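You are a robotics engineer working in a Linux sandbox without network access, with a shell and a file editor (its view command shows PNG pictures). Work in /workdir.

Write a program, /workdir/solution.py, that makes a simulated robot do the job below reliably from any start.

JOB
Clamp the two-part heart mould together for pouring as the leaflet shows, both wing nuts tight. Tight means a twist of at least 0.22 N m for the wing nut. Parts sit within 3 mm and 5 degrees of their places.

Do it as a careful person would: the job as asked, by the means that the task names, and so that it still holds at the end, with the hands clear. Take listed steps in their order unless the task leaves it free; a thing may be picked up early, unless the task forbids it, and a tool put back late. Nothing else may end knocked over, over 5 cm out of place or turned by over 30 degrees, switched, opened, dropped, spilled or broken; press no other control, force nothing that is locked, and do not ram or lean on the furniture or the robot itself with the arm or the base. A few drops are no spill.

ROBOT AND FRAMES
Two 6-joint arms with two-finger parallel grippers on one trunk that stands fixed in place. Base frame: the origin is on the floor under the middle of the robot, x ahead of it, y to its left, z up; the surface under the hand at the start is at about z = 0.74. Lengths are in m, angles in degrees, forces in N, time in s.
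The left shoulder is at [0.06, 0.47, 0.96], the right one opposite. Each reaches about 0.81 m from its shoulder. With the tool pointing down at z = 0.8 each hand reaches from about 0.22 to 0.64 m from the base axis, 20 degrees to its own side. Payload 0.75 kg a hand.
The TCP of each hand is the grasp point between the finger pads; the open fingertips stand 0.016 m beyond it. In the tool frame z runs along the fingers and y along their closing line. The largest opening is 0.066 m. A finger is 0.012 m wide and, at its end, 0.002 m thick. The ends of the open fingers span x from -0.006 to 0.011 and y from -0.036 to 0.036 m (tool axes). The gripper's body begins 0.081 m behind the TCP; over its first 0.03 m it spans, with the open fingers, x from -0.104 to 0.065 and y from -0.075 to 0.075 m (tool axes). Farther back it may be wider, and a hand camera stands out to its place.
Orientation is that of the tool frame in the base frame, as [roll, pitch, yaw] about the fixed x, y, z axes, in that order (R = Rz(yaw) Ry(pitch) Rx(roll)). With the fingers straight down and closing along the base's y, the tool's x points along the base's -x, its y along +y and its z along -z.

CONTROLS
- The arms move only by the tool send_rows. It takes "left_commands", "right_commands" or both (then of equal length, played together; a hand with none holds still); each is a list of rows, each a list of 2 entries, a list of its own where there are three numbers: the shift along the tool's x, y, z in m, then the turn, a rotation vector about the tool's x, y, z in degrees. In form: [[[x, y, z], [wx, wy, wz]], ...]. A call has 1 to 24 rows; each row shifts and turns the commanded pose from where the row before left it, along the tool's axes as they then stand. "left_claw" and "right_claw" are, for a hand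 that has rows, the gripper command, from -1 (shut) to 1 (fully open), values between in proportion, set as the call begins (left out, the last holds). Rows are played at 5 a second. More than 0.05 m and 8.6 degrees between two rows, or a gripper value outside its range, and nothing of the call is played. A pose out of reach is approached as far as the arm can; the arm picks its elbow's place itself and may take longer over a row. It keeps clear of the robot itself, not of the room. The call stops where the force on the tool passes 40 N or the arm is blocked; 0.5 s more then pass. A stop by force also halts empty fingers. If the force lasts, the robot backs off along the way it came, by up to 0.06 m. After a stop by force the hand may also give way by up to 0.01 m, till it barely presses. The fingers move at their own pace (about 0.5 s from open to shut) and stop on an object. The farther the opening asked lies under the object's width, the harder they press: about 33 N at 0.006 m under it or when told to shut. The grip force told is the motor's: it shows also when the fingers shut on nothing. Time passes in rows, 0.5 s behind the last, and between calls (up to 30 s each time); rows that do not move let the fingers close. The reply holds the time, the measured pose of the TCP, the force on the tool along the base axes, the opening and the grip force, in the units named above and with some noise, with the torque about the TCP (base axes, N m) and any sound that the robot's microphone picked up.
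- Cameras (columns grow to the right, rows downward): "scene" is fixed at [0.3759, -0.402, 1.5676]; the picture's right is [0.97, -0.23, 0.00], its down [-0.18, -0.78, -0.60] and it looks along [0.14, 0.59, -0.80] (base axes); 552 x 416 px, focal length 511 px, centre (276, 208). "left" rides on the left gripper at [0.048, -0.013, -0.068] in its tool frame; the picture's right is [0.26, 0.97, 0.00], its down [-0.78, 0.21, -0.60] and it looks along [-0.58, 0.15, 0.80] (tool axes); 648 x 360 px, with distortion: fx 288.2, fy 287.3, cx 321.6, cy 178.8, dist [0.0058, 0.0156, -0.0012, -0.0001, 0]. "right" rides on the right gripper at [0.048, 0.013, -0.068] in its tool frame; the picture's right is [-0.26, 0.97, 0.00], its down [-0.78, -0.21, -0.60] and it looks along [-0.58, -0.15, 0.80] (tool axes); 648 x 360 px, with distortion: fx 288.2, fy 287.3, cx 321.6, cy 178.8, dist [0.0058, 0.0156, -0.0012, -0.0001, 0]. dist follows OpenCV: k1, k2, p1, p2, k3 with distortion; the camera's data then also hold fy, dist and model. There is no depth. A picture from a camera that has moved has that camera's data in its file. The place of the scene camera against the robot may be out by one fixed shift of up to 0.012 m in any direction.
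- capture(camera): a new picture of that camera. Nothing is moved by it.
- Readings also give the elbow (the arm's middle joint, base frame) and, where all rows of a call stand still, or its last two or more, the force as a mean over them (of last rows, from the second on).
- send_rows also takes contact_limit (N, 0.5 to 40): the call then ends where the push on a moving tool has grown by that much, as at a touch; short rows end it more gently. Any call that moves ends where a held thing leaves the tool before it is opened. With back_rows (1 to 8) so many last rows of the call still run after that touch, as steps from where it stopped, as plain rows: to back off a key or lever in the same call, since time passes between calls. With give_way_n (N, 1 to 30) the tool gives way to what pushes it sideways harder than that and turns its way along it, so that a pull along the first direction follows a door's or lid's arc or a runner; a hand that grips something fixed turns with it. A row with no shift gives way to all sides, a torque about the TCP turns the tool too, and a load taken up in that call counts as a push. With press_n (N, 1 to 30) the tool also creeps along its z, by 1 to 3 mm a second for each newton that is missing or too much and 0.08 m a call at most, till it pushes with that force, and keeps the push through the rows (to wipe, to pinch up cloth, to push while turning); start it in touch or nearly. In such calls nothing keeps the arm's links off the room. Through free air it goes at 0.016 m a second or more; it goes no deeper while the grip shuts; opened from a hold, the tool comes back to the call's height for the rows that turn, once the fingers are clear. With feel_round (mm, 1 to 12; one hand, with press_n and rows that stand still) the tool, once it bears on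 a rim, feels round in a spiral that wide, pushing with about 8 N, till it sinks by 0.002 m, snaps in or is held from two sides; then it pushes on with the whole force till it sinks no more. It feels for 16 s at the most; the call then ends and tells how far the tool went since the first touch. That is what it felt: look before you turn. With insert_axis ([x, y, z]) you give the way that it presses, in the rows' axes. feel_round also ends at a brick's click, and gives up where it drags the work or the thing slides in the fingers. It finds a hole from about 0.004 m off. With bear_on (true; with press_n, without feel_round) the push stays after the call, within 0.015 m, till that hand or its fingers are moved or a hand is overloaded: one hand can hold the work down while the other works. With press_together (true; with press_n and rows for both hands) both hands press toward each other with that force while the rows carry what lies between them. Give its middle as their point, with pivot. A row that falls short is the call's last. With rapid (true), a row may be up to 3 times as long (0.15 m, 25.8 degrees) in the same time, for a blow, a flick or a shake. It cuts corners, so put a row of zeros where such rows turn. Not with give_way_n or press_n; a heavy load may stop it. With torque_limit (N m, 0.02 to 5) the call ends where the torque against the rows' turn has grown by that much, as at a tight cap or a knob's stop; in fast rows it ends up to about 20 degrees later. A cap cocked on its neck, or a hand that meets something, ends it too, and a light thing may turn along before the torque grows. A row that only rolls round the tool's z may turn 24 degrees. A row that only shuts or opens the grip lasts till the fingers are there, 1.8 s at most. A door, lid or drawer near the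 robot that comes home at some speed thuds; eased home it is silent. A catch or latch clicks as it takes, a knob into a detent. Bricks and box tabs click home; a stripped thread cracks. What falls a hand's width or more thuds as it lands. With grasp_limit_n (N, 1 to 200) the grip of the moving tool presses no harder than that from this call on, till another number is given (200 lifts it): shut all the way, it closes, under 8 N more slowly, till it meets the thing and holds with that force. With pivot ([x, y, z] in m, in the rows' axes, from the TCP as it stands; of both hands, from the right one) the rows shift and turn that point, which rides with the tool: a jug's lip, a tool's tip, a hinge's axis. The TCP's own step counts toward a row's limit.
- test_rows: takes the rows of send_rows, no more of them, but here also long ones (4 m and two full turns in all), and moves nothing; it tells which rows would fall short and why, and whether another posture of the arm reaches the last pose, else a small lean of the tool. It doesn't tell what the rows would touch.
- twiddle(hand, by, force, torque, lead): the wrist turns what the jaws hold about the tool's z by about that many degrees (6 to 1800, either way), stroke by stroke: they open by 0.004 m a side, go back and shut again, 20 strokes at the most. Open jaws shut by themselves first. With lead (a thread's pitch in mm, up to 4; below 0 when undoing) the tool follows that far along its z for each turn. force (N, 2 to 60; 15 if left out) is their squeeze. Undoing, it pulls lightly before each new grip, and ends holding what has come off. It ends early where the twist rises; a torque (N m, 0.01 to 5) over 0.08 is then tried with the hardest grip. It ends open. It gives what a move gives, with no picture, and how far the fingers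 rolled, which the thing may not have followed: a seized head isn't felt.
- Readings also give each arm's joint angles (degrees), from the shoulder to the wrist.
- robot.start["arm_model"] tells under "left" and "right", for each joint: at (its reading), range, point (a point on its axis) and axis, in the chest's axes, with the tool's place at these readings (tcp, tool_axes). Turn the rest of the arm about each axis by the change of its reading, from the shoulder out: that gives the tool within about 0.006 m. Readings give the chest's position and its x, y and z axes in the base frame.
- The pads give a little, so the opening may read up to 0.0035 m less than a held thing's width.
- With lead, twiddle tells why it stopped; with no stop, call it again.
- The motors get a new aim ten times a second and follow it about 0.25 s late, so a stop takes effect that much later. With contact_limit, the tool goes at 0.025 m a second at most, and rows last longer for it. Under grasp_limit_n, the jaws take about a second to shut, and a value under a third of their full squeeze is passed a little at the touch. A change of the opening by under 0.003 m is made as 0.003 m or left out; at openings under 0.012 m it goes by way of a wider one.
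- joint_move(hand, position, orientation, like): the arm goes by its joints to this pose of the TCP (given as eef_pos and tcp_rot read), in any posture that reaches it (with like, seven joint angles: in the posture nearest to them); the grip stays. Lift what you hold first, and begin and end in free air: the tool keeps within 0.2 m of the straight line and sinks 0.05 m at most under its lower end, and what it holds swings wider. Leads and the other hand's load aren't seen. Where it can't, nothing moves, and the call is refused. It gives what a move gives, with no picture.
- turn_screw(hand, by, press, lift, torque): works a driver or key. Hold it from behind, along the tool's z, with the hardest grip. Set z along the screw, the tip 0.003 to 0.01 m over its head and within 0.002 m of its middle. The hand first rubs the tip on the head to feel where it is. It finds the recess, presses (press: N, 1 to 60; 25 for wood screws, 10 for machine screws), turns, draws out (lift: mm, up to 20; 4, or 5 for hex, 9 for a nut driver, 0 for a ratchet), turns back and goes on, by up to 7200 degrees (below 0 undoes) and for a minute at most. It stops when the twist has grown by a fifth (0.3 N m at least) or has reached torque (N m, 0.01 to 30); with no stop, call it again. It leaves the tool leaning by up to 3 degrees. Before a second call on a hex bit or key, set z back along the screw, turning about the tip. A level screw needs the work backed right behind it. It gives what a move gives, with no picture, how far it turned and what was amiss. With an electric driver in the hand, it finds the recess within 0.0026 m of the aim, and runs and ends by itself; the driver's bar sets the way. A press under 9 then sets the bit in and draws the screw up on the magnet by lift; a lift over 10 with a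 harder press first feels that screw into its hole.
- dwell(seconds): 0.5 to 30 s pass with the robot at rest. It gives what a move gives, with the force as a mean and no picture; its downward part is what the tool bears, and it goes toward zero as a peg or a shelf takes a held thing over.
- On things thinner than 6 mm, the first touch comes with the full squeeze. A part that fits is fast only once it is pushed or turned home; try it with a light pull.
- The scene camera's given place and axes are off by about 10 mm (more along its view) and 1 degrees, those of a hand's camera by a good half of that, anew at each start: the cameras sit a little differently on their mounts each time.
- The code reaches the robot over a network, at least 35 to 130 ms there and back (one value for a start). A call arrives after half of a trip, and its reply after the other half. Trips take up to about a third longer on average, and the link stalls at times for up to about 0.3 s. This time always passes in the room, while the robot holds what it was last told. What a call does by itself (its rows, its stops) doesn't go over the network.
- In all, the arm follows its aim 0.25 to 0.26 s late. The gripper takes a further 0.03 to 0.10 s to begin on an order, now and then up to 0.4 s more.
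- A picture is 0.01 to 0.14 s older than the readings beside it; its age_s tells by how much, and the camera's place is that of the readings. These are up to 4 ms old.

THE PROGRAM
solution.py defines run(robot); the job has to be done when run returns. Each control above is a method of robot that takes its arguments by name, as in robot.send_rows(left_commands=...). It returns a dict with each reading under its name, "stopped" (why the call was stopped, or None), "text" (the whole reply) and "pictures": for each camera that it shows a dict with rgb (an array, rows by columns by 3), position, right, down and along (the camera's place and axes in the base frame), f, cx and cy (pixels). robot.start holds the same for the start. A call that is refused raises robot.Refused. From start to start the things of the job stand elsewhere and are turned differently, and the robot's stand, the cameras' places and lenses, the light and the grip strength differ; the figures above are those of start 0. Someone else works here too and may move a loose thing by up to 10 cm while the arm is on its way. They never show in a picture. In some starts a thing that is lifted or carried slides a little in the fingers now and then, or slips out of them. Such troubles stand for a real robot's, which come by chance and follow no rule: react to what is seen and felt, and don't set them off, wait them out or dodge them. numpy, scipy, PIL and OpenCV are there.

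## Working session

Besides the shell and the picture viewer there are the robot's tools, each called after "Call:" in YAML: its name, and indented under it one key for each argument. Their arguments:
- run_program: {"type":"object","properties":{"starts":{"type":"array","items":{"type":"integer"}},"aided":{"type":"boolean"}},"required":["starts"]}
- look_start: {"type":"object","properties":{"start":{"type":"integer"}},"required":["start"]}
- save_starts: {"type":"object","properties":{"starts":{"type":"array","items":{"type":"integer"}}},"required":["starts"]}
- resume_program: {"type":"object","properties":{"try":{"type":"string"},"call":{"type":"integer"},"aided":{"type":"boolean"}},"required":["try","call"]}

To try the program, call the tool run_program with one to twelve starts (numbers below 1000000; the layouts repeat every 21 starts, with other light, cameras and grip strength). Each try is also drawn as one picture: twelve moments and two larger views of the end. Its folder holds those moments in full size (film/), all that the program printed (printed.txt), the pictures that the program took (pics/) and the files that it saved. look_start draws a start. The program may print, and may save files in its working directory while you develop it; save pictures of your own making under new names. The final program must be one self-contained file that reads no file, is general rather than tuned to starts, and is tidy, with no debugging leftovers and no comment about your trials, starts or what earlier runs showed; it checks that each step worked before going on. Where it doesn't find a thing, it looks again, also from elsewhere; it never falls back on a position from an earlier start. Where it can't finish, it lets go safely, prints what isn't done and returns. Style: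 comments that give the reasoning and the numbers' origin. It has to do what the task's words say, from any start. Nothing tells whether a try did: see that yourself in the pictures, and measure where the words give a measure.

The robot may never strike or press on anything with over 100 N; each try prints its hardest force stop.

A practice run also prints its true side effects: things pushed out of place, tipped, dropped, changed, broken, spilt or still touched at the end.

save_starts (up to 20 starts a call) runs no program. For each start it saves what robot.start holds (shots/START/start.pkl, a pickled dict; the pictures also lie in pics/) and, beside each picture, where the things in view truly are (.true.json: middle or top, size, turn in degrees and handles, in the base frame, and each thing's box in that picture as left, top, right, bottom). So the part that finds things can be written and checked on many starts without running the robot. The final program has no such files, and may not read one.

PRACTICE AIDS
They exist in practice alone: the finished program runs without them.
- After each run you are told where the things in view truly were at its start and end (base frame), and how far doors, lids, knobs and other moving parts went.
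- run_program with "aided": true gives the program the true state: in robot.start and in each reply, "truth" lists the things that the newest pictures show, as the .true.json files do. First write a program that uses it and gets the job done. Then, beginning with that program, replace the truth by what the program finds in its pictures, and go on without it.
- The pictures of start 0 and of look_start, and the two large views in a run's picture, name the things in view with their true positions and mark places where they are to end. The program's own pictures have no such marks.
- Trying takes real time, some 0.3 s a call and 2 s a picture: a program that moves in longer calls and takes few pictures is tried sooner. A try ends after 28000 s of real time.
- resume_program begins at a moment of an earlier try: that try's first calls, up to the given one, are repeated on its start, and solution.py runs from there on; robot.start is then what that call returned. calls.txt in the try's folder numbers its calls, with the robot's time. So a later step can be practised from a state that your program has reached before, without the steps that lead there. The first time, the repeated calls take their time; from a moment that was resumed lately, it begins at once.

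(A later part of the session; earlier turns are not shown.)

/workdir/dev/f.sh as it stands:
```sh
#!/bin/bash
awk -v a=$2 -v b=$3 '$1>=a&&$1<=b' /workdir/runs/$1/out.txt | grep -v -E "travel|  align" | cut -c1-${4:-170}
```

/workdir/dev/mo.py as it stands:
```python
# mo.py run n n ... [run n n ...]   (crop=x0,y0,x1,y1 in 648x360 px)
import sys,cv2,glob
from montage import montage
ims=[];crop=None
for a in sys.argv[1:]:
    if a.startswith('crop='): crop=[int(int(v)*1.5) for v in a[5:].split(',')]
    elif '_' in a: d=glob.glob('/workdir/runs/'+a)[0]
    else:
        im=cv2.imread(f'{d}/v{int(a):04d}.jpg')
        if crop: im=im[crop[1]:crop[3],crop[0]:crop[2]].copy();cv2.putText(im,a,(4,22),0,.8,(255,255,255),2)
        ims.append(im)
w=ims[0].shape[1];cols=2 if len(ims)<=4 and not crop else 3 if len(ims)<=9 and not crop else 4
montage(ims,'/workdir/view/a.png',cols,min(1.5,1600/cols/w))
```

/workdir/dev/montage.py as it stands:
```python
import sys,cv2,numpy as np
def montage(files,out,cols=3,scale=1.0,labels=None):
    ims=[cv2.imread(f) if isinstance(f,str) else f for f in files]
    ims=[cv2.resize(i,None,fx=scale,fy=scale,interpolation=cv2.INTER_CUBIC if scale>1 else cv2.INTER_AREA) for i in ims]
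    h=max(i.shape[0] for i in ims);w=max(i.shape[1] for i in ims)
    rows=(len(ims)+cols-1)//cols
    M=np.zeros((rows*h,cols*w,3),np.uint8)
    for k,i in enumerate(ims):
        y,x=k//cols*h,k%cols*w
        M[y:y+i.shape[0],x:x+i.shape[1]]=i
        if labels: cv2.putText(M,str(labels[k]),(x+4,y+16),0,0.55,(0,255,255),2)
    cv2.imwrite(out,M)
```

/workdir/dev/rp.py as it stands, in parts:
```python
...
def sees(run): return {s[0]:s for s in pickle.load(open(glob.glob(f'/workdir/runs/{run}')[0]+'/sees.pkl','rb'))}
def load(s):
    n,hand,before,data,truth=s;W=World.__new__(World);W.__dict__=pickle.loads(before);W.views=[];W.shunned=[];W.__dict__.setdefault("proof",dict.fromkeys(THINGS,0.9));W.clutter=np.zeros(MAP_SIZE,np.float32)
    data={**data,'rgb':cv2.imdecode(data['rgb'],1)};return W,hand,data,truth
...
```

```bash
cd /workdir/dev; ./f.sh 046_start62 235 365 200 | head -90; OMP_NUM_THREADS=1 python fin.py 046 2>&1 | cut -c1-260 | head -20; head -20 fin.py
```

```text
 238   advance [(0.2, 0.3, 3.2), (0.7, 1.0, 0.9), (1.3, 1.1, 1.3), (1.6, 0.9, 1.2)]
 244   see r base:0.89/38[ 3.9 -2.6  0.1 -0.1  0. ] bar:0.96/220[ 4.5 -2.1 -0.  -0.4  0.1]
 244 route bar left 0.2 False [ 5.  0. 18.] 5.0
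 248   see l base:0.98/148[ 3.9 -2.7  0.1 -0.1  0. ] bar:0.82/145[ 4.5 -2.1 -0.  -0.4  0.1]
 252   see l base:0.87/67[ 3.7 -2.7  0.  -0.1  0. ] pink!:0.16/38 bar:0.98/153[ 4.6 -2.2  0.  -0.4  0.1]
 255   see l base!:1.00/14 bar!:0.00/156
 255 TROUBLE bar does not show
 262   found bar 0.97 [0.22 0.24 0.74]
 262   see l base!:0.98/12 bar:0.97/220[ 3.8 -0.6  0.  -0.8  0.1]
 265   see l base:0.92/217[ 3.6 -2.7  0.  -0.1  0. ] bar:0.78/95[ 3.8 -0.1  0.  -0.7  0.2]
 265 route bar left 14.6 True [88.  4. 16.] 40.0
 269   see l bar:0.80/95[ 4.  -0.2  0.1 -0.7  0.1]
 272   see l bar:0.84/104[ 4.  -0.5  0.1 -0.6  0.2]
 273   advance [(0.3, 0.1, 0.6)]
 276   advance [(4.0, -5.6, 8.9), (2.1, -2.4, 4.6), (0.3, 0.2, 1.1)]
 277 width 0.0436
 281   upset bar
 281   see l bar^:0.63/75[-0.4 -3.4 16.5  3.9 -3.4]
 281 destination [0.3  0.28 0.74] False
 282 STOP stopped (left hand): the held thing left the tool; the commanded pose is now the measured one
 282 TROUBLE bar slipped out
 290   see l base:0.91/217[ 3.6 -2.8  0.1 -0.1  0. ]
 293   see l 
 297   see r base:0.97/158[ 3.5 -2.8  0.  -0.1  0. ] pink!:0.38/19 blue:0.93/129 block:1.00/107 nut 1:0.96/35
 300   see r base:0.94/37[ 3.5 -2.8  0.  -0.1  0. ] block:0.99/167 nut 2:0.97/47
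 303   see r base:0.95/99[ 3.6 -2.8  0.  -0.1  0. ] pink:0.80/31 blue:0.94/119 block:0.99/157 funnel:0.93/55 nut 1:0.95/49 nut 2:0.98/38
 307   see l base:0.85/134[ 3.5 -2.8  0.  -0.1  0. ] pink!:0.16/34 blue:0.88/162 block:0.96/40 nut 1:0.84/30
 310   see l base:0.94/59[ 3.6 -2.8  0.  -0.1  0. ] blue:0.85/26 block:0.97/99 nut 2!:0.84/14
 313   see l base:0.95/149[ 3.6 -2.8  0.  -0.1  0. ] pink:0.72/72 blue:0.99/192 block:0.92/66 nut 1:0.92/36
 317   see r base:0.87/91[ 3.6 -2.8  0.  -0.1  0. ] pink:0.46/68 blue:0.84/110 block:0.96/105 nut 1:0.95/42
 320   see r base:0.98/131[ 3.6 -2.7 -0.  -0.1  0. ] pink!:0.25/51 blue:0.97/77 block:0.99/154 nut 1:0.97/63
 323   see r base:0.98/57[ 3.6 -2.7 -0.  -0.1  0. ] nut 1:0.95/82
 326   see r block:0.99/87 funnel:0.92/195 nut 2:0.96/73
 329   see r block:1.00/17 funnel:0.64/67 nut 2!:0.97/13
 332   see r 
 336   see l base:0.93/65[ 3.6 -2.7 -0.  -0.1  0. ] pink!:0.13/45 blue:0.90/92 block:0.94/77 nut 1:0.94/52
 341   see l base:0.97/143[ 3.6 -2.7 -0.  -0.1  0. ] blue:0.99/220 block:0.95/104
 345   found bar 0.68 [0.18 0.23 0.74]
 345   see l base:0.99/59[ 3.6 -2.7 -0.  -0.1  0. ] pink:0.59/66 blue:0.95/79 bar:0.72/196[ 5.2 -1.8  1.1  0.2  0.7]
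 345 route bar left inf False [-11.   0.  19.] 50.0
 345 TROUBLE bar is out of reach
 351   see l base:0.90/217[ 3.6 -2.7 -0.  -0.2  0. ]
 354   see l 
 358   see r base:0.97/158[ 3.6 -2.8 -0.  -0.1  0. ] pink!:0.33/17 blue:0.94/126 block:0.99/107 nut 1:0.97/35
 361   found bar 0.63 [ 0.77 -0.04  0.75]
 361   see r base:1.00/35[ 3.6 -2.8 -0.  -0.1  0. ] block:1.00/167 nut 2:0.98/47 bar:0.63/174[ 592.2 -264.6    9.   -31.4    8.8]
 361 route bar left inf False [-11.   0.  19.] 50.0
 361 TROUBLE bar is out of reach
046_start77 pink[-0.8 -0.7  0. ]0 blue[-0.8 -0.7  0. ]0 clam[ 0.7 -0.8  0. ]0 pour[0. 0. 0.]0 est [-0.2 -0.3] [-0.7  0.3] [0.4 0.7] D 1.2
046_start78 pink[ 0.8 -0.7  0. ]0 blue[ 0.8 -0.7  0. ]0 clam[0. 0. 0.]0 pour[0.7 0.8 0. ]0 est [-0.3  0.1] [-0.5 -0.4] [ 0.2 -0.1] D 0.8
046_start80 pink[0. 0. 0.]0 blue[-0.3 -1.   0. ]0 clam[ 1.  -0.3  0. ]0 pour[ 0.7 -1.2  0. ]0 est [-0.5  0.2] [-0.1 -0.3] [ 0.8 -0.5] D 1.0
046_start81 pink[-1.   0.3  0. ]0 blue[-1.   0.3  0. ]0 clam[-0.3 -1.   0. ]0 pour[-0.3 -1.   0. ]0 est [ 0.6 -0.3] [ 0.8 -1.3] [0.1 0.9] D 2.3
046_start82 pink[0.5 0.9 0. ]0 blue[0.5 0.9 0. ]0 clam[1.4 0.3 0. ]0 pour[0.5 0.9 0. ]0 est [0.6 0.6] [0.3 0.5] [0.5 0.1] D 0.5
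046_start132 pink[-0.5  0.9  0. ]0 blue[-0.5  0.9  0. ]0 clam[0. 0. 0.]0 pour[-1.4  0.4  0. ]0 est [-0.  -0.7] [ 0.2 -0.8] [-0.1 -0.1] D 0.7
046_start134 pink[0. 0. 0.]0 blue[-0.9 -0.4  0. ]0 clam[0. 0. 0.]0 pour[-0.9 -0.4  0. ]0 est [-0.5  0.3] [-1.7 -1.1] [-0.3  0. ] D 1.8
046_start135 pink[ 1.4 -0.2  0. ]0 blue[ 1.4 -0.2  0. ]0 clam[ 1.4 -0.2  0. ]0 pour[ 1.4 -0.2  0. ]0 est [ 0.4 -0.1] [ 0.5 -0.4] [0.9 0.2] D 0.6
046_start157 pink[ 0.9 -1.1  0. ]0 blue[ 0.9 -1.1  0. ]0 clam[ 0.9 -1.1  0. ]0 pour[ 0.9 -1.1  0. ]0 est [-0.3 -0.3] [-0.2 -1.1] [ 0.7 -0.3] D 1.2
046_start163 pink[0. 0. 0.]0 blue[ 0.1 -1.   0. ]0 clam[0. 0. 0.]0 pour[ 0.1 -1.   0. ]0 est [0.3 0.6] [-0.2  0.4] [-0.2  0.4] D 0.0
046_start202 pink[-1.2  0.8  0. ]0 blue[-1.2  0.8  0. ]0 clam[-1.  -0.2  0. ]0 pour[-1.2  0.8  0. ]0 est [ 0.1 -0.7] [ 0.4 -1.1] [ 0.6 -0.1] D 1.0
# fin.py run...: last true poses relative to the base (x,y,z mm, yaw, tilt), plus estimate bar-blue
import sys,glob,pickle,numpy as np
from lib import *
np.set_printoptions(precision=1,suppress=True,linewidth=200)
Z={'pink mould half':.762,'blue mould half':.781,'clamp bar':.794,'pouring funnel':.805}
for run in sys.argv[1:]:
  for d in sorted(glob.glob(f'/workdir/runs/{run}_start*'),key=lambda d:int(d.split('start')[1])):
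    if not any(k in open(d+'/out.txt').read() for k in ('===== funnel','===== set the funnel')): continue
    S=pickle.load(open(d+'/sees.pkl','rb'));known={}
    for s in S:
        for t in s[4]: known[t['name']]=t
    b=known['clamp base'];a=np.radians(b['yaw']);R=np.array([[np.cos(a),np.sin(a),0],[-np.sin(a),np.cos(a),0],[0,0,1]])
    W=World.__new__(World);W.__dict__=pickle.loads(S[-1][2])
    est=[(inv(W.where('base'))@W.where(n))[:2,3]*1e3 for n in ('pink','blue','bar')]
    print(d.split('/')[-1],*[f"{n[:4]}{R@(np.array(known[n]['centre'])-[*b['centre'][:2],z])*1e3}{known[n]['tilt']}" for n,z in Z.items()],'est',*est,'D',np.linalg.norm(est[1]-est[2]).round(1))
```

View /workdir/runs/046_start62/film.png

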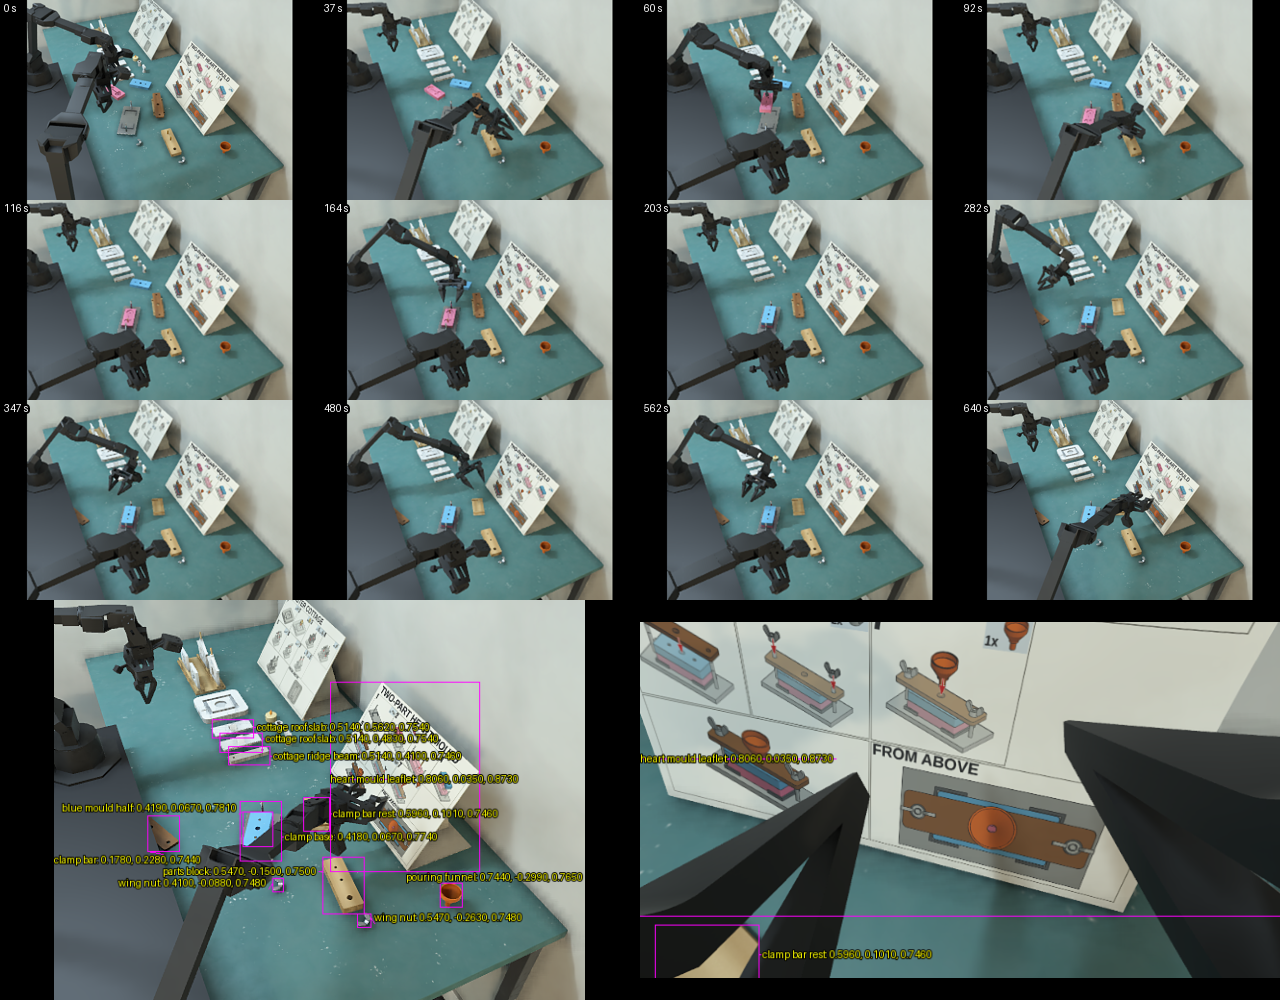

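```bash
cd /workdir/dev; sed -n 246,284p ../runs/046_start62/calls.txt | cut -c1-220; OMP_NUM_THREADS=1 python - <<'E'
import pickle,numpy as np
S=pickle.load(open('/workdir/runs/046_start62/sees.pkl','rb'))
for s in S:
    if 240<=s[0]<=350:
        print(s[0],[(t['name'],t['centre'],t['yaw'],t['tilt']) for t in s[4] if 'bar' in t['name'] and 'rest' not in t['name']])
E
OMP_NUM_THREADS=1 python mo.py 046_start62 252 255 262 265 272 281
```

```text
246 237.2 s joint_move
247 238.2 s dwell
248 238.3 s capture
249 239.6 s send_rows
250 242.1 s joint_move
251 243.2 s dwell
252 243.2 s capture
253 244.3 s joint_move
254 245.4 s dwell
255 245.4 s capture
256 246.3 s joint_move
257 247.2 s joint_move
258 248.1 s joint_move
259 249.8 s joint_move
260 251.0 s send_rows
261 252.1 s dwell
262 252.1 s capture
263 253.6 s joint_move
264 254.6 s dwell
265 254.7 s capture
266 258.5 s joint_move
267 259.4 s joint_move
268 260.4 s dwell
269 260.5 s capture
270 261.6 s joint_move
271 262.6 s dwell
272 262.7 s capture
273 263.6 s joint_move
274 264.4 s joint_move
275 265.3 s joint_move
276 266.1 s joint_move
277 267.4 s send_rows
278 268.2 s joint_move
279 269.1 s joint_move
280 270.2 s dwell
281 270.2 s capture
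282 271.5 s joint_move
283 272.9 s send_rows
284 273.7 s joint_move
244 [('clamp bar', [0.267, 0.228, 0.744], -80.0, 0)]
248 [('clamp bar', [0.267, 0.228, 0.744], -80.0, 0)]
252 [('clamp bar', [0.267, 0.228, 0.744], -80.0, 0)]
255 [('clamp bar', [0.214, 0.239, 0.744], -77.0, 0)]
262 [('clamp bar', [0.214, 0.239, 0.744], -77.0, 0)]
265 [('clamp bar', [0.214, 0.239, 0.744], -77.0, 0)]
269 [('clamp bar', [0.214, 0.239, 0.744], -77.0, 0)]
272 [('clamp bar', [0.214, 0.239, 0.744], -77.0, 0)]
281 [('clamp bar', [0.191, 0.238, 0.769], -62.0, 7)]
290 [('clamp bar', [0.178, 0.228, 0.744], -68.0, 0)]
293 [('clamp bar', [0.178, 0.228, 0.744], -68.0, 0)]
297 [('clamp bar', [0.178, 0.228, 0.744], -68.0, 0)]
300 [('clamp bar', [0.178, 0.228, 0.744], -68.0, 0)]
303 [('clamp bar', [0.178, 0.228, 0.744], -68.0, 0)]
307 [('clamp bar', [0.178, 0.228, 0.744], -68.0, 0)]
310 [('clamp bar', [0.178, 0.228, 0.744], -68.0, 0)]
313 [('clamp bar', [0.178, 0.228, 0.744], -68.0, 0)]
317 [('clamp bar', [0.178, 0.228, 0.744], -68.0, 0)]
320 [('clamp bar', [0.178, 0.228, 0.744], -68.0, 0)]
323 [('clamp bar', [0.178, 0.228, 0.744], -68.0, 0)]
326 [('clamp bar', [0.178, 0.228, 0.744], -68.0, 0)]
329 [('clamp bar', [0.178, 0.228, 0.744], -68.0, 0)]
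332 [('clamp bar', [0.178, 0.228, 0.744], -68.0, 0)]
336 [('clamp bar', [0.178, 0.228, 0.744], -68.0, 0)]
341 [('clamp bar', [0.178, 0.228, 0.744], -68.0, 0)]
345 [('clamp bar', [0.178, 0.228, 0.744], -68.0, 0)]
```

View /workdir/view/a.png

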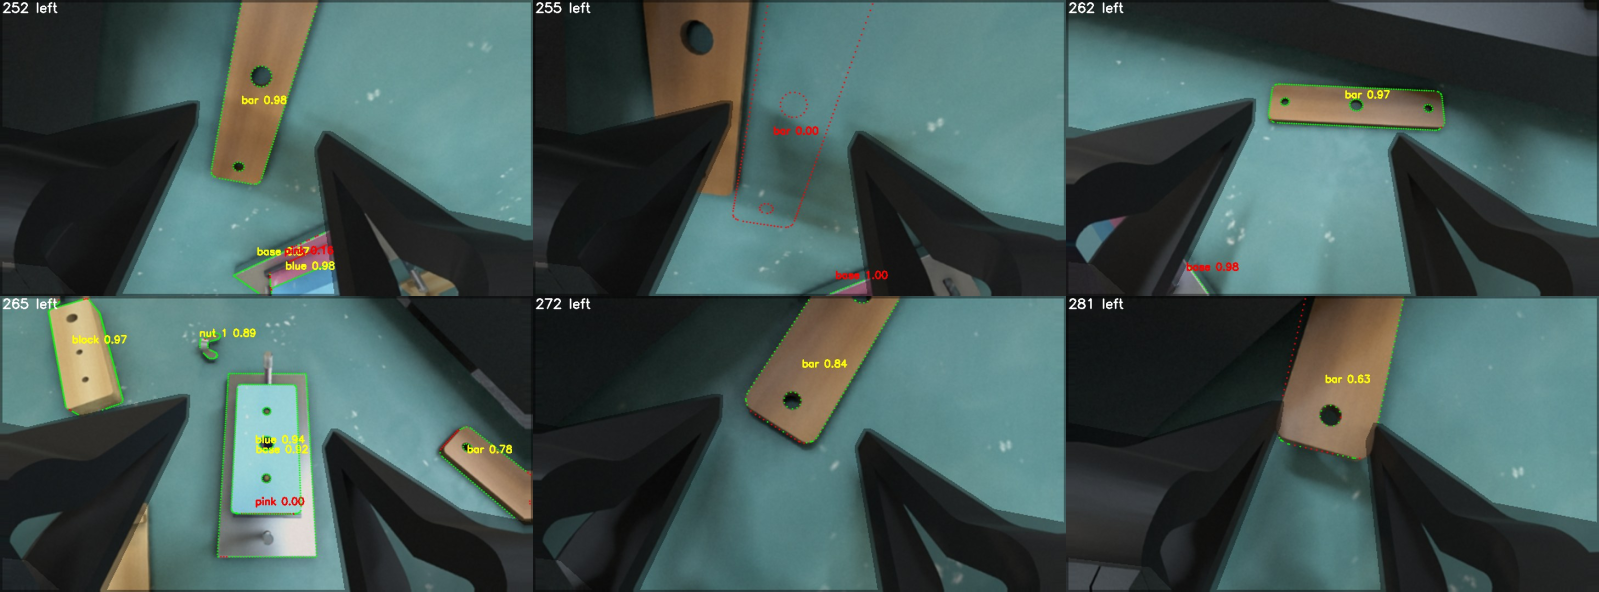

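```bash
cd /workdir/dev; cat src/d_world.py
```

```text
# ---------------------------------------------------------------- what is known of the world

class Seat:
    """A part's place: on which other part, where on it (mm), from what height it is guided, and with how much play."""

    def __init__(self, layer, host, x, z, entry, play, length=0):
        self.layer, self.host, self.pose = layer, host, shift(x * MM, 0, z * MM)
        self.entry, self.play, self.length = entry * MM, play, length * MM


SEATS = {
    "pink": Seat(0, "base", 0, 12, 5, 0.5, 59),
    "pin 1": Seat(0, "pink", -PIN_HOLE, 3, 11, 0.2), "pin 2": Seat(0, "pink", PIN_HOLE, 3, 11, 0.2),
    "blue": Seat(1, "pink", 0, 20, 17, 0.7, PIN_HOLE),
    "bar": Seat(2, "base", 0, 50, 19, 0.5, STUD),
    # A loose nut sinks nearly 4 mm onto its stud, until the threads meet.
    "nut 1": Seat(3, "base", -STUD, 65.35, 4, 0.2), "nut 2": Seat(3, "base", STUD, 65.35, 4, 0.2),
    "funnel": Seat(4, "bar", 0, -10.1, 18, 0.8)}
BAR_TOP, PITCH = 58 * MM, 1.25 * MM


def spread(mm, degrees):
    """Variances of a shift and a turn, from their deviations (one or three numbers each)."""
    return np.r_[np.broadcast_to(mm, 3) * MM, rad(np.broadcast_to(degrees, 3))] ** 2


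def kind_of(name):
    return name.split()[0]


def shape_of(name):
    return SHAPES[kind_of(name)]


def resting(kind, tilt, height=0.0):
    """A part tilted about its x, with its middle over the origin and its lowest point at a height."""
    shape, T = SHAPES[kind], turn(0, rad(tilt))
    return shift(0, -(T[1, :3] @ shape.middle), height - apply(T, shape.corners)[:, 2].min()) @ T


# The ways in which a part can lie: as it is used, on its side, or upside down.
RESTS = {kind: [resting(kind, tilt) for tilt in tilts] for kind, tilts in dict(
    base=[0], pink=[0], blue=[0], bar=[0], block=[0], pin=[0, 90], nut=[90, 0, 117, 180], funnel=[0, 65, 180]).items()}
AREA = dict(base=17500e-6, pink=6600e-6, blue=6600e-6, bar=8200e-6, block=7500e-6, pin=80e-6, nut=350e-6, funnel=1800e-6)  # from above
LOOK_ALIKE = dict(tan=["brown"], brown=["tan", "orange"], orange=["brown"], brass=["orange"])
ROUND, SOFT, SLABS = ("pin", "funnel"), ("pink", "blue"), ("base", "pink", "blue", "bar", "block")
PINS, NUTS = ("pin 1", "pin 2"), ("nut 1", "nut 2")
THINGS = ("base", "pink", "blue", "bar", "block", "funnel") + PINS + NUTS + ("rest",)
WORK_AREA = np.array([[0.16, -0.52], [0.80, 0.60]])
CELL, MAP_CORNER, MAP_SIZE = 0.002, np.array([0.0, -0.7]), (480, 700)  # maps of the table: rows along x, columns along y
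PADS = np.array([3.2, 0, 11]) * MM  # where a held part sits in the tool's frame

# The readings are off by a constant of each joint, a misplaced shoulder and a misplaced camera.
# What those don't explain (SLACK) changes as the arm moves. All are deviations measured over many postures.
JOINT_ERROR = rad([0.5, 0.3, 0.35, 1.8, 1.5, 2.5]) ** 2
SHOULDER_ERROR, MOUNT_ERROR, SLACK = spread([4, 3, 2], 0.3), spread(6, 0.45), spread(0.35, 0.13)
ON_TABLE, SHOVED = spread([40, 40, 0.2], [0.15, 0.15, 15]), spread([6, 6, 0.3], [0.3, 0.3, 7])
LEANING, DRAGGED = spread([0, 0, 5], [6, 6, 0]), spread([0.4, 0.4, 0], [0, 0, 0.25])
SLIPPED, ASKEW, SPUN = spread([3, 0.2, 3], [0.5, 7, 0.5]), spread(3, 5), spread(0, [0, 0, 25])
SWUNG, PROUD = spread(0.3, [0.5, 18, 0.5]), spread([1.5, 1.5, 6], 1)  # a pin in the fingers, and at its hole
# How well the pads fix a thing, in the tool's axes. Round edges fix it less well than flat sides.
GRIPPED = {None: spread([1, 0.15, 0.4], [0.4, 1, 0.25]), "pin": spread([0.4, 0.1, 0.4], [0.5, 2.5, 0.5]),
           "nut": spread([0.8, 0.6, 0.8], [4, 5, 4]), "funnel": spread([1, 0.2, 0.6], [1, 2.5, 1])}


class World:
    """One Kalman filter over the errors of both arms and the poses of all things.

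    Each node has a pose in its parent's frame (the table, a hand or another thing) and six errors.
    A sighting of a known thing thus also corrects the arm that carries the camera.
    """

    def __init__(self, shoulders, mounts):
        names = [f"{hand}{part}" for hand in HANDS for part in (" shoulder", " joints", "", " camera")] + list(THINGS)
        self.slot = {name: slice(6 * k, 6 * k + 6) for k, name in enumerate(names)}
        self.P = np.zeros((6 * len(names),) * 2)
        self.parent, self.pose = {}, {}
        self.q, self.offsets = {h: np.zeros(6) for h in HANDS}, {h: np.zeros(6) for h in HANDS}
        self.opening, self.table_colour = dict.fromkeys(HANDS, 0.066), dict.fromkeys(HANDS)
        self.calibrated = []
        self.watched = None  # the thing being worked on, which is likelier than the others to have moved
        self.doubted = []  # (kind, place) where a closer look has not shown a thing; twice rules the place out
        self.shunned = []  # (hand, joint angles) of postures that have led to trouble
        self.misses, self.last = dict.fromkeys(THINGS, 0), {}  # pictures that lacked a thing; where a lost one was
        self.proof = dict.fromkeys(THINGS, 0.0)  # how well the best picture has borne each thing out
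        self.views, self.bare, self.clutter = [], np.zeros(MAP_SIZE, bool), np.zeros(MAP_SIZE, np.float32)
        for hand in HANDS:
            self.put(hand + " shoulder", None, shoulders[hand], SHOULDER_ERROR)
            self.put(hand + " joints", hand + " shoulder", np.eye(4), JOINT_ERROR)
            self.put(hand, hand + " joints", np.eye(4), SLACK)
            self.put(hand + " camera", hand, mounts[hand], MOUNT_ERROR)

    def put(self, name, parent, pose, variances):
        self.parent[name], self.pose[name] = parent, pose
        self.P[self.slot[name]] = self.P[:, self.slot[name]] = 0
        self.loosen(name, variances)

    def disturbance(self, name, variances):
        """Covariance of a shift and a turn.

        A held thing turns about the pads. As a nut turns, it rolls on the table, or sinks on its stud.
        """
        A, variances = np.eye(6), variances * np.ones(6)
        if name in THINGS and self.parent[name] in HANDS:
            A[:3, 3:] = np.cross(np.eye(3), self.pose[name][:3, 3] - PADS).T
        A[2, 5] += self.on_stud(name) * PITCH / (2 * np.pi)
        roll = np.r_[0, 0, 0, self.pose[name][:2, 2], 0] * (name in NUTS and self.parent[name] is None)
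        return A * variances @ A.T + 4 * variances[5] * np.outer(roll, roll)

    def loosen(self, name, variances):
        self.P[self.slot[name], self.slot[name]] += self.disturbance(name, variances)

    def forget(self, name):
        """What sits on a forgotten thing comes back with it."""
        self.last[name], self.misses[name], self.proof[name] = self.where(name), 0, 0.0
        del self.parent[name], self.pose[name]

    def doubt(self, name):
        """Forget a thing that may never have been where it seemed."""
        if self.knows(name):
            self.forget(name)
        if name in self.last:
            self.doubted.append((kind_of(name), self.last[name][:2, 3]))

    def knows(self, name):
        return name is None or name in self.pose and self.knows(self.parent[name])

    def things(self):
        return [name for name in THINGS if self.knows(name)]

    def held(self, hand):
        return next((name for name in THINGS if self.parent.get(name) == hand), None)

    def stack(self):
        """The slabs of the mould so far, from the bottom up."""
        return ["base"] + [name for name in ("pink", "blue", "bar") if self.parent.get(name) == SEATS[name].host]

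    def state(self):
        return dict(self.parent), dict(self.pose), dict(self.offsets), self.P.copy()

    def restore(self, state):
        self.parent, self.pose, self.offsets, self.P = map(copy.copy, state)

    def on_stud(self, name):
        return name in NUTS and self.parent.get(name) == "base"

    def shape(self, name):
        """The silicone halves give by 2 mm in a grip."""
        return shape_of(name).squeezed(53.9 * MM) if name in SOFT and self.parent[name] in HANDS else shape_of(name)

    def locate(self, name):
        """Pose in the base frame, and how the errors move it (as a twist about the frame's origin)."""
        if name is None:
            return np.eye(4), np.zeros((6, len(self.P)))
        T, J = self.locate(self.parent[name])
        if name.endswith("joints"):
            hand = name.split()[0]
            q = self.q[hand] + self.offsets[hand]
            tool, shoulder = T @ forward(q), T[:3, 3]
            arm = T @ turn(2, q[0])
            elbow, wrist = arm @ turn(1, q[1] + KNEE) @ shift(z=UPPER), tool @ shift(z=-HAND) @ turn(2, -q[5])
            axes = np.array([arm[:3, 2], arm[:3, 1], arm[:3, 1], (arm @ turn(1, q[1] + q[2]))[:3, 2], wrist[:3, 1], wrist[:3, 2]])
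            J[:, self.slot[name]] = np.c_[np.cross([shoulder, shoulder, elbow[:3, 3]] + [wrist[:3, 3]] * 3, axes), axes].T
            return tool, J
        R, T = T[:3, :3], T @ self.pose[name]
        J[:, self.slot[name]] = np.block([[R, np.cross(T[:3, 3], R.T).T], [np.zeros((3, 3)), R]])
        return T, J

    def where(self, name):
        return self.locate(name)[0]

    def relative(self, viewer, name):
        """A node's pose in another's frame, and how the errors nudge it."""
        (A, JA), (B, JB) = self.locate(viewer), self.locate(name)
        J = JB - JA
        return inv(A) @ B, np.vstack([A[:3, :3].T @ (J[:3] + np.cross(J[3:].T, B[:3, 3]).T), A[:3, :3].T @ J[3:]])

    def attach(self, name, parent):
        """Let a thing move with another parent from now on, where it is."""
        pose, J = self.relative(parent, name)
        F = np.eye(len(self.P))
        F[self.slot[name]] = J
        self.P, self.parent[name], self.pose[name] = F @ self.P @ F.T, parent, pose

    def clamp(self, name, hand):
        """The shut pads have centred a thing between them and turned it flush with them. A nut's wing tips stick as they are."""
        self.attach(name, hand)
        R = self.pose[name][:3, :3]
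        across = {"nut": np.eye(3)[1], **dict.fromkeys(ROUND, [0, 1, 0] - R[1, 2] * R[:, 2])}.get(kind_of(name), R[:, 1])
        axis = np.cross(across / np.linalg.norm(across), [0, np.sign(across[1]), 0])
        flush = twist(np.r_[PADS, axis / np.sinc(np.arcsin(np.linalg.norm(axis)) / np.pi)]) @ shift(*-PADS) @ self.pose[name]
        flush[1, 3] = 0
        index = np.arange(len(self.P))[self.slot[name]][[1, 3, 5]]
        self.pose[name], self.P[index], self.P[:, index] = flush, 0, 0
        self.loosen(name, GRIPPED.get(kind_of(name), GRIPPED[None]))

    def moved(self, hand, q):
        keep, slot = np.exp(-np.linalg.norm(q - self.q[hand]) / 0.4), self.slot[hand]
        self.q[hand], self.pose[hand] = q, twist(untwist(self.pose[hand]) * keep)
        self.P[slot] *= keep
        self.P[:, slot] *= keep
        self.loosen(hand, SLACK * (1 - keep**2))

    def joints_for(self, hand, tool):
        """The joint readings at which the tool truly has these poses, and the wrist's reach there."""
        q, reach = inverse(inv(self.pose[hand + " shoulder"]) @ tool @ inv(self.pose[hand]))
        return q - self.offsets[hand], reach

    def tool_at(self, hand, q):
        return self.pose[hand + " shoulder"] @ forward(q + self.offsets[hand]) @ self.pose[hand]

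    def fuse(self, camera, name, sighting, floor):
        """Iterated Kalman update. `floor` is the error of a sighting that no number of edges averages out."""
        soften = np.linalg.inv(np.eye(6) + sighting.information @ floor)
        information, pull = soften @ sighting.information, soften @ sighting.pull
        poses, offsets, x = dict(self.pose), dict(self.offsets), np.zeros(len(self.P))
        for _ in range(3):
            pose, J = self.relative(camera, name)
            gain = self.P @ J.T @ np.linalg.inv(np.eye(6) + information @ J @ self.P @ J.T)
            x = gain @ (pull + information @ (difference(sighting.pose, pose) + J @ x))
            self.pose = {n: nudged(T, x[self.slot[n]]) for n, T in poses.items()}
            self.offsets = {h: offsets[h] + x[self.slot[h + " joints"]] for h in HANDS}
        self.P -= gain @ information @ J @ self.P
        self.P = (self.P + self.P.T) / 2

    # ------------------------------------------------------------ looking

    def see(self, hand, data, survey=False):
        """Update everything that a picture shows and search it for what is missing. Gives the names of what it shows."""
        picture, camera = Picture(data, self.table_colour[hand]), hand + " camera"
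        self.table_colour[hand] = picture.table_colour
        self.picture, picture.sightings = picture, {}  #D
        if not self.held(hand):
            self.calibrate(picture, hand)
        picture.hide_fingers(inv(self.pose[camera]), self.opening[hand])
        self.follow_mould(picture, camera)
        shown = [name for name in self.things() if shape_of(name).colour and self.knows(name) and self.follow(picture, camera, name)]
        shown += [name for name in THINGS[:-1] if name not in self.pose and self.discover(picture, camera, name)]
        if survey:
            # A poor fit may be a look-alike, so the search for a better one goes on.
            shown += [name for name in THINGS[:-1] if 0 < self.proof[name] < 0.8 and self.parent[name] is None
                      and self.discover(picture, camera, name)]
            self.views.append((hand, self.q[hand], picture))
            picture.keep_only("table")
        return shown

    def chart(self):
        """Map the unknown things: wherever the survey's pictures show neither bare table nor a known thing."""
        in_view = np.zeros(MAP_SIZE, bool)
        for hand, q, picture in self.views:
            eye, bare = inv(self.tool_at(hand, q) @ self.pose[hand + " camera"]), (picture.colours["table"] > 0.5).astype(np.uint8)
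            known = np.zeros_like(bare)
            for name in self.things():
                for V, _ in shape_of(name).pieces:
                    picture.paint(known, apply(eye @ self.where(name), V), 1)
            cells = np.moveaxis(np.indices(MAP_SIZE), 0, -1) * CELL + MAP_CORNER
            points = apply(eye, np.dstack([cells, np.full(MAP_SIZE, TABLE)]))
            pixels = picture.project(points)
            seen = (picture.sample(picture.clear, pixels) > 0.99) & (points[..., 2] > 0)
            self.bare |= seen & (picture.sample(bare | cv2.dilate(known, np.ones((7, 7))), pixels) > 0)
            in_view |= seen
        # Specks of paint are no obstacle. The rest is taken as 40 mm high at its edge, and as steep as the leaflet.
        taken = cv2.morphologyEx((~self.bare).astype(np.uint8), cv2.MORPH_OPEN, np.ones((5, 5)))
        inside = cv2.distanceTransform(taken, cv2.DIST_L2, 5) * CELL
        in_view[:round(0.22 / CELL)] = False
        self.clutter = (taken * np.minimum(0.04 + 1.8 * inside * in_view, 0.28)).astype(np.float32)
        self.clutter[:round(0.18 / CELL)] = 0.1  # the robot's own platform

    def sight(self, picture, camera, name, shape, upset=None):
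        """The best fit of a node within what is known of its pose, widened by an upset: (thing, further variances)."""
        expected, J = self.relative(camera, name)
        pixel = np.linalg.norm(expected[:3, 3]) / picture.f[0]
        floor = np.diag(spread(0.2 * pixel / MM, 0.12))
        doubt = J @ self.P @ J.T + floor
        if upset:
            doubt += J[:, self.slot[upset[0]]] @ self.disturbance(*upset) @ J[:, self.slot[upset[0]]].T
        others = self.neighbours(camera, name) if name in THINGS else ()
        root = np.linalg.cholesky(doubt)
        blur = (np.linalg.norm(root[:3]) + shape.radius * np.linalg.norm(root[3:])) / pixel / 3
        start, rng = expected, np.random.default_rng(0)
        while blur > 0.8:  # narrow the search down, from blurred colour maps to sharp ones
            tries = nudged(start, np.vstack([np.zeros(6), rng.normal(size=(500, 6)) @ root.T]))
            start = tries[outline_scores(picture, shape, tries, np.clip(round(blur), 1, 6), others).argmax()]
            root, blur = root / 3, blur / 3
        sighting = Sighting(picture, shape, expected, doubt, others, start)
        if upset:  # that search may overshoot a small slip
            sighting = max(sighting, Sighting(picture, shape, expected, doubt, others, reaches=(5, 3, 2)), key=lambda s: s.hits)
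        sighting.floor = floor
        return sighting

    def neighbours(self, camera, name):
        """The things that may hide a part of this one."""
        eye, out = inv(self.where(camera)), []
        middle = apply(eye @ self.where(name), shape_of(name).middle[None])[0]
        for other in self.things():
            if other != name and shape_of(other).colour:
                T = eye @ self.where(other)
                centre = apply(T, shape_of(other).middle[None])[0]
                nearest = middle * np.clip(centre @ middle / (middle @ middle), 0, 1)
                if np.linalg.norm(centre - nearest) < shape_of(name).radius + shape_of(other).radius:
                    # A pin shows down to the floor of its heart.
                    out.append((self.shape(other), T @ shift(z=-6 * MM * (name in PINS and other == "pink"))))
        return out

    def calibrate(self, picture, hand):
        """The fingers in the picture tell where the camera sits on the hand."""
        case = hand, round(self.opening[hand], 2)
        if self.calibrated.count(case) >= 3:  # more pictures at one opening would tell nothing new
            return
        sighting = self.sight(picture, hand + " camera", hand, finger_edges(self.opening[hand]))
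        if sighting.support > 0.7 and sighting.surprise < 40:
            self.calibrated.append(case)
            self.fuse(hand + " camera", hand, sighting, sighting.floor)

    def framed(self, picture, camera, name):
        middle = apply(self.relative(camera, name)[0], shape_of(name).middle[None])[0]
        margin = (shape_of(name).radius + 0.02) / max(middle[2], 0.01) * picture.f
        return middle[2] > 0.03 and (np.abs(picture.project(middle) - picture.centre) < picture.centre + margin).all()

    def follow_mould(self, picture, camera):
        """A push moves the whole mould. Where it fits badly, each of its slabs may tell how far, and all of them judge that."""
        slabs = [name for name in self.stack() if self.knows(name) and self.framed(picture, camera, name)]

        def agreement():
            sightings = [self.sight(picture, camera, name, shape_of(name)) for name in slabs]
            return sum(s.hits for s in sightings), sum(s.count for s in sightings)

        hits, count = agreement()
        if hits < 0.4 * count:
            enough, before, best = 1.7 * hits + 45, self.state(), self.state()  # more than a single edge could give
            for name in slabs:
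                sighting = self.sight(picture, camera, name, shape_of(name), ("base", SHOVED))
                if sighting.trusted():
                    self.loosen("base", SHOVED)
                    self.fuse(camera, name, sighting, sighting.floor)
                    hits, count = agreement()
                    if hits > max(enough, 0.5 * count):
                        enough, best = hits, self.state()
                        note("  shoved", name, round(hits), count)  #D
                    self.restore(before)
            self.restore(best)

    def mistakable(self, camera, name):
        """A pin's hole can pass for the pin seen end on, and for the tip of one that is held close over it."""
        if name not in PINS or not self.knows("pink"):
            return False
        if self.parent[name] in HANDS:
            return (np.abs(self.relative("pink", name)[0][:3, 3]) < [0.045, 0.015, 0.031]).all()
        eye = self.relative(name, camera)[0][:3, 3] - shape_of(name).middle
        return self.parent[name] == "pink" and eye[2] > np.cos(rad(14)) * np.linalg.norm(eye)

    def follow(self, picture, camera, name):
        shape, parent, watched = self.shape(name), self.parent[name], name == self.watched
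        if not self.framed(picture, camera, name) or self.mistakable(camera, name):
            return False
        sighting = other = self.sight(picture, camera, name, shape)
        if sighting.support < (0.9 if watched else 0.6) or sighting.surprise > 30:
            # Beside the place where it is expected, try one that a push or a slip may have left it in.
            in_hand, at_seat = (SWUNG, PROUD) if name in PINS else (SLIPPED, SPUN if self.on_stud(name) else ASKEW)
            upset = in_hand if parent in HANDS else at_seat if parent else SHOVED
            other = self.sight(picture, camera, name, shape, (name, upset))
            better = other.hits > (1.12 if watched and upset is not PROUD else 1.4) * sighting.hits + 6 or sighting.surprise > 30
            if better and other.trusted() and (watched or other.support > 0.75 and other.in_view > 0.5):
                sighting = other
                self.loosen(name, upset)
                note("  upset", name)  #D
        picture.sightings[name] = sighting  #D
        absent = sighting.count > 30 and sighting.in_view > 0.35 and max(sighting.support, other.support) < 0.3
        # The edges of a heart and of its hole bear out up to half of a pin that isn't there.
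        shown = sighting.trusted() and (sighting.support > 0.6 or name not in PINS or parent != "pink")
        if shown:
            if watched or sighting.support > 0.6:
                self.fuse(camera, name, sighting, sighting.floor)
            self.misses[name], self.proof[name] = 0, max(self.proof[name], sighting.score())
        elif (parent is None or name in PINS and parent not in HANDS) and absent:
            self.misses[name] += 1
            if self.misses[name] == 2:
                self.forget(name)
        return shown

    def perches(self, name):
        """The free places on other things where this one fits: (that thing, pose on it, variances)."""
        places, snug = [], spread([0.5, 0.5, 0.3], 1)
        if name in PINS:  # the holes at either end of the block
            places += [("block", shift(x * MM, 0, 8 * MM), snug) for x in (-45, -5, 5, 45)]
        if name in NUTS and name in self.last:  # anywhere along its stud
            places += [("base", SEATS[name].pose @ shift(z=z * MM) @ turn(2, rad(yaw)), spread([0.4, 0.4, 1.5], [4 * (z > 0)] * 2 + [9]))
                       for z, yaw in grid([3, 0, -3, -6], np.arange(0, 180, 20))]
        elif name in SEATS and name in self.last:
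            places += [(SEATS[name].host, SEATS[name].pose, snug)]
        taken = [self.where(other)[:3, 3] for other in self.things() if kind_of(other) == kind_of(name)]
        places = [(place, (self.where(place[0]) @ place[1])[:3, 3]) for place in places if self.knows(place[0])]
        # An empty hole can pass for a pin seen end on, so a lost thing is only sought on perches near where it was.
        return [place for place, point in places if all(np.linalg.norm(point - other) > 0.02 for other in taken)
                and (name not in self.last or np.linalg.norm(point[:2] - self.last[name][:2, 3]) < 0.12)]

    def patches(self, picture, camera, colour):
        """Size in pixels and line of sight of each patch of a colour that no known thing explains."""
        eye, mask = self.where(camera), (picture.colours[colour] * picture.clear > 0.55).astype(np.uint8)
        for other in self.things():
            if shape_of(other).colour in (colour, *LOOK_ALIKE.get(colour, ())):
                for V, _ in shape_of(other).pieces:
                    picture.paint(mask, apply(inv(eye) @ self.where(other), V), 0)
        _, _, stats, centres = cv2.connectedComponentsWithStats(cv2.morphologyEx(mask, cv2.MORPH_CLOSE, np.ones((3, 3))))
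        rays = np.c_[(centres - picture.centre) / picture.f, np.ones(len(centres))] @ eye[:3, :3].T
        return [(area, ray) for area, ray in zip(stats[1:, cv2.CC_STAT_AREA], rays[1:]) if ray[2] < -0.3 and area > 20]

    def floors(self, name, eye, ray):
        """Heights over the table of what a thing on this line of sight may lie on. Only one that has been moved leaves its own."""
        if name in self.stack()[1:]:
            return [dict(pink=12, blue=32, bar=50)[name] * MM]
        heights = [12 * MM * (name == "bar")]
        if name in self.last:
            heights += [0.0] * (name == "bar")
            for other in filter(self.knows, SLABS):
                T, V = self.where(other), shape_of(other).pieces[0][0]
                top = apply(T, V)[:, 2].max()
                point = apply(inv(T), (eye + (top - eye[2]) / ray[2] * ray)[None])[0]
                if (np.abs(point[:2]) < V[:, :2].max(0) + 0.01).all():
                    heights += [top - TABLE] + [top - TABLE - 6 * MM] * (other == "pink")  # in a heart
        return heights

    def ruled_out(self, name, place):
        """Where a loose thing isn't sought. The leaflet, which is clutter on the map, has pictures of all parts, and a nut at a stud isn't loose."""
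        studs = [(self.where("base") @ SEATS[nut].pose)[:2, 3] for nut in NUTS if name in NUTS and self.knows("base")]
        return ((place < WORK_AREA[0]).any() or (place > WORK_AREA[1]).any() or any(np.linalg.norm(place - stud) < 0.011 for stud in studs)
                or name in self.last and place[0] > 0.22 and self.clutter[tuple(((place - MAP_CORNER) / CELL).astype(int))] > 0.05
                or sum(kind == kind_of(name) and np.linalg.norm(place - other) < 0.03 for kind, other in self.doubted) > 1)

    def lying(self, picture, camera, name):
        """The likeliest ways in which a thing may lie at the unexplained patches of its colour."""
        kind, shape, eye, guesses = kind_of(name), shape_of(name), self.where(camera), []
        for area, ray in self.patches(picture, camera, shape.colour):
            for floor, rest in itertools.product(self.floors(name, eye[:3, 3], ray), RESTS[kind]):
                upright = rest[2, 2] ** 2 > 0.99
                height = apply(rest, shape.middle[None])[0, 2] * (1 + (upright and kind == "pin"))  # only a pin's top has its colour
                depth = (TABLE + floor + height - eye[2, 3]) / ray[2]
                place, pixel = (eye[:3, 3] + depth * ray)[:2], depth / picture.f[0]
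                if not 0.3 < area * pixel**2 / AREA[kind] < 3.5 or self.ruled_out(name, place):
                    continue
                blur = np.clip(round(AREA[kind] ** 0.5 / pixel / 13), 1, 6)
                places = place + grid(*[[0, -1, 1, -2, 2, -3, 3]] * 2) * 1.3 * blur * pixel
                for yaw in [0] if upright and kind in ROUND else np.arange(0, 180 if upright else 360, 7.5 if upright else 15):
                    poses = on_table(*places.T, rad(yaw)) @ raised(rest, floor)
                    scores = outline_scores(picture, shape, inv(eye) @ poses, blur, against=None if floor else "table")
                    guesses.append((scores.max() * (1 if rest is RESTS[kind][0] else 0.85), floor, poses[scores.argmax()]))
        # What has fallen onto something may lean on it.
        return [(None, pose, ON_TABLE / [64, 64, 1, 1, 1, 9] + LEANING * (name in self.last and (floor > 0 or name == "bar")))
                for score, floor, pose in sorted(guesses, key=lambda guess: -guess[0])[:4] if score > 0.2]

    def discover(self, picture, camera, name):
        """Search a picture for a thing. The base is sought by the slab on top of it."""
        best, before, face = None, self.state(), self.stack()[-1] if name == "base" else name
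        for parent, pose, variances in self.perches(name) + self.lying(picture, camera, face):
            if face != name:
                pose, variances = raised(pose, TABLE - pose[2, 3]), ON_TABLE / [64, 64, 1, 1, 1, 9]
            if name in SLABS and name in self.last and (self.where(parent) @ pose)[:3, 0] @ self.last[name][:3, 0] < 0:
                pose = pose @ HALF_TURN  # so that what sits on it stays at the same end
            self.put(name, parent, pose, variances)
            sighting = self.sight(picture, camera, face, shape_of(face))
            usual = parent or abs(pose[2, 2] - RESTS[kind_of(name)][0][2, 2]) < 0.1
            score = sighting.score() + 0.05 * bool(parent) - 0.12 * (not usual)
            enough = best[0] if best else max(0.55, self.proof[name] + 0.1)
            if sighting.trusted() and sighting.in_view > (0.35 if parent else 0.7) and score > enough and not self.mistakable(camera, name):
                best = score, sighting, parent, pose, variances
        self.restore(before)
        if best is None or best[2] and best[1].support < (0.6 if name in NUTS else 0.72):
            return False
        self.proof[name], sighting, parent, pose, variances = best
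        self.put(name, parent, pose, variances if parent else np.maximum(variances, ON_TABLE))
        self.fuse(camera, face, sighting, sighting.floor)
        picture.sightings[face] = sighting  #D
        note("  found", name, round(self.proof[name], 2), self.where(name)[:3, 3].round(3))  #D
        if name == "bar" and name not in self.last:
            self.put("rest", name, shift(z=-12 * MM), spread(0.1, 0.1))
            self.attach("rest", None)
        return True
```

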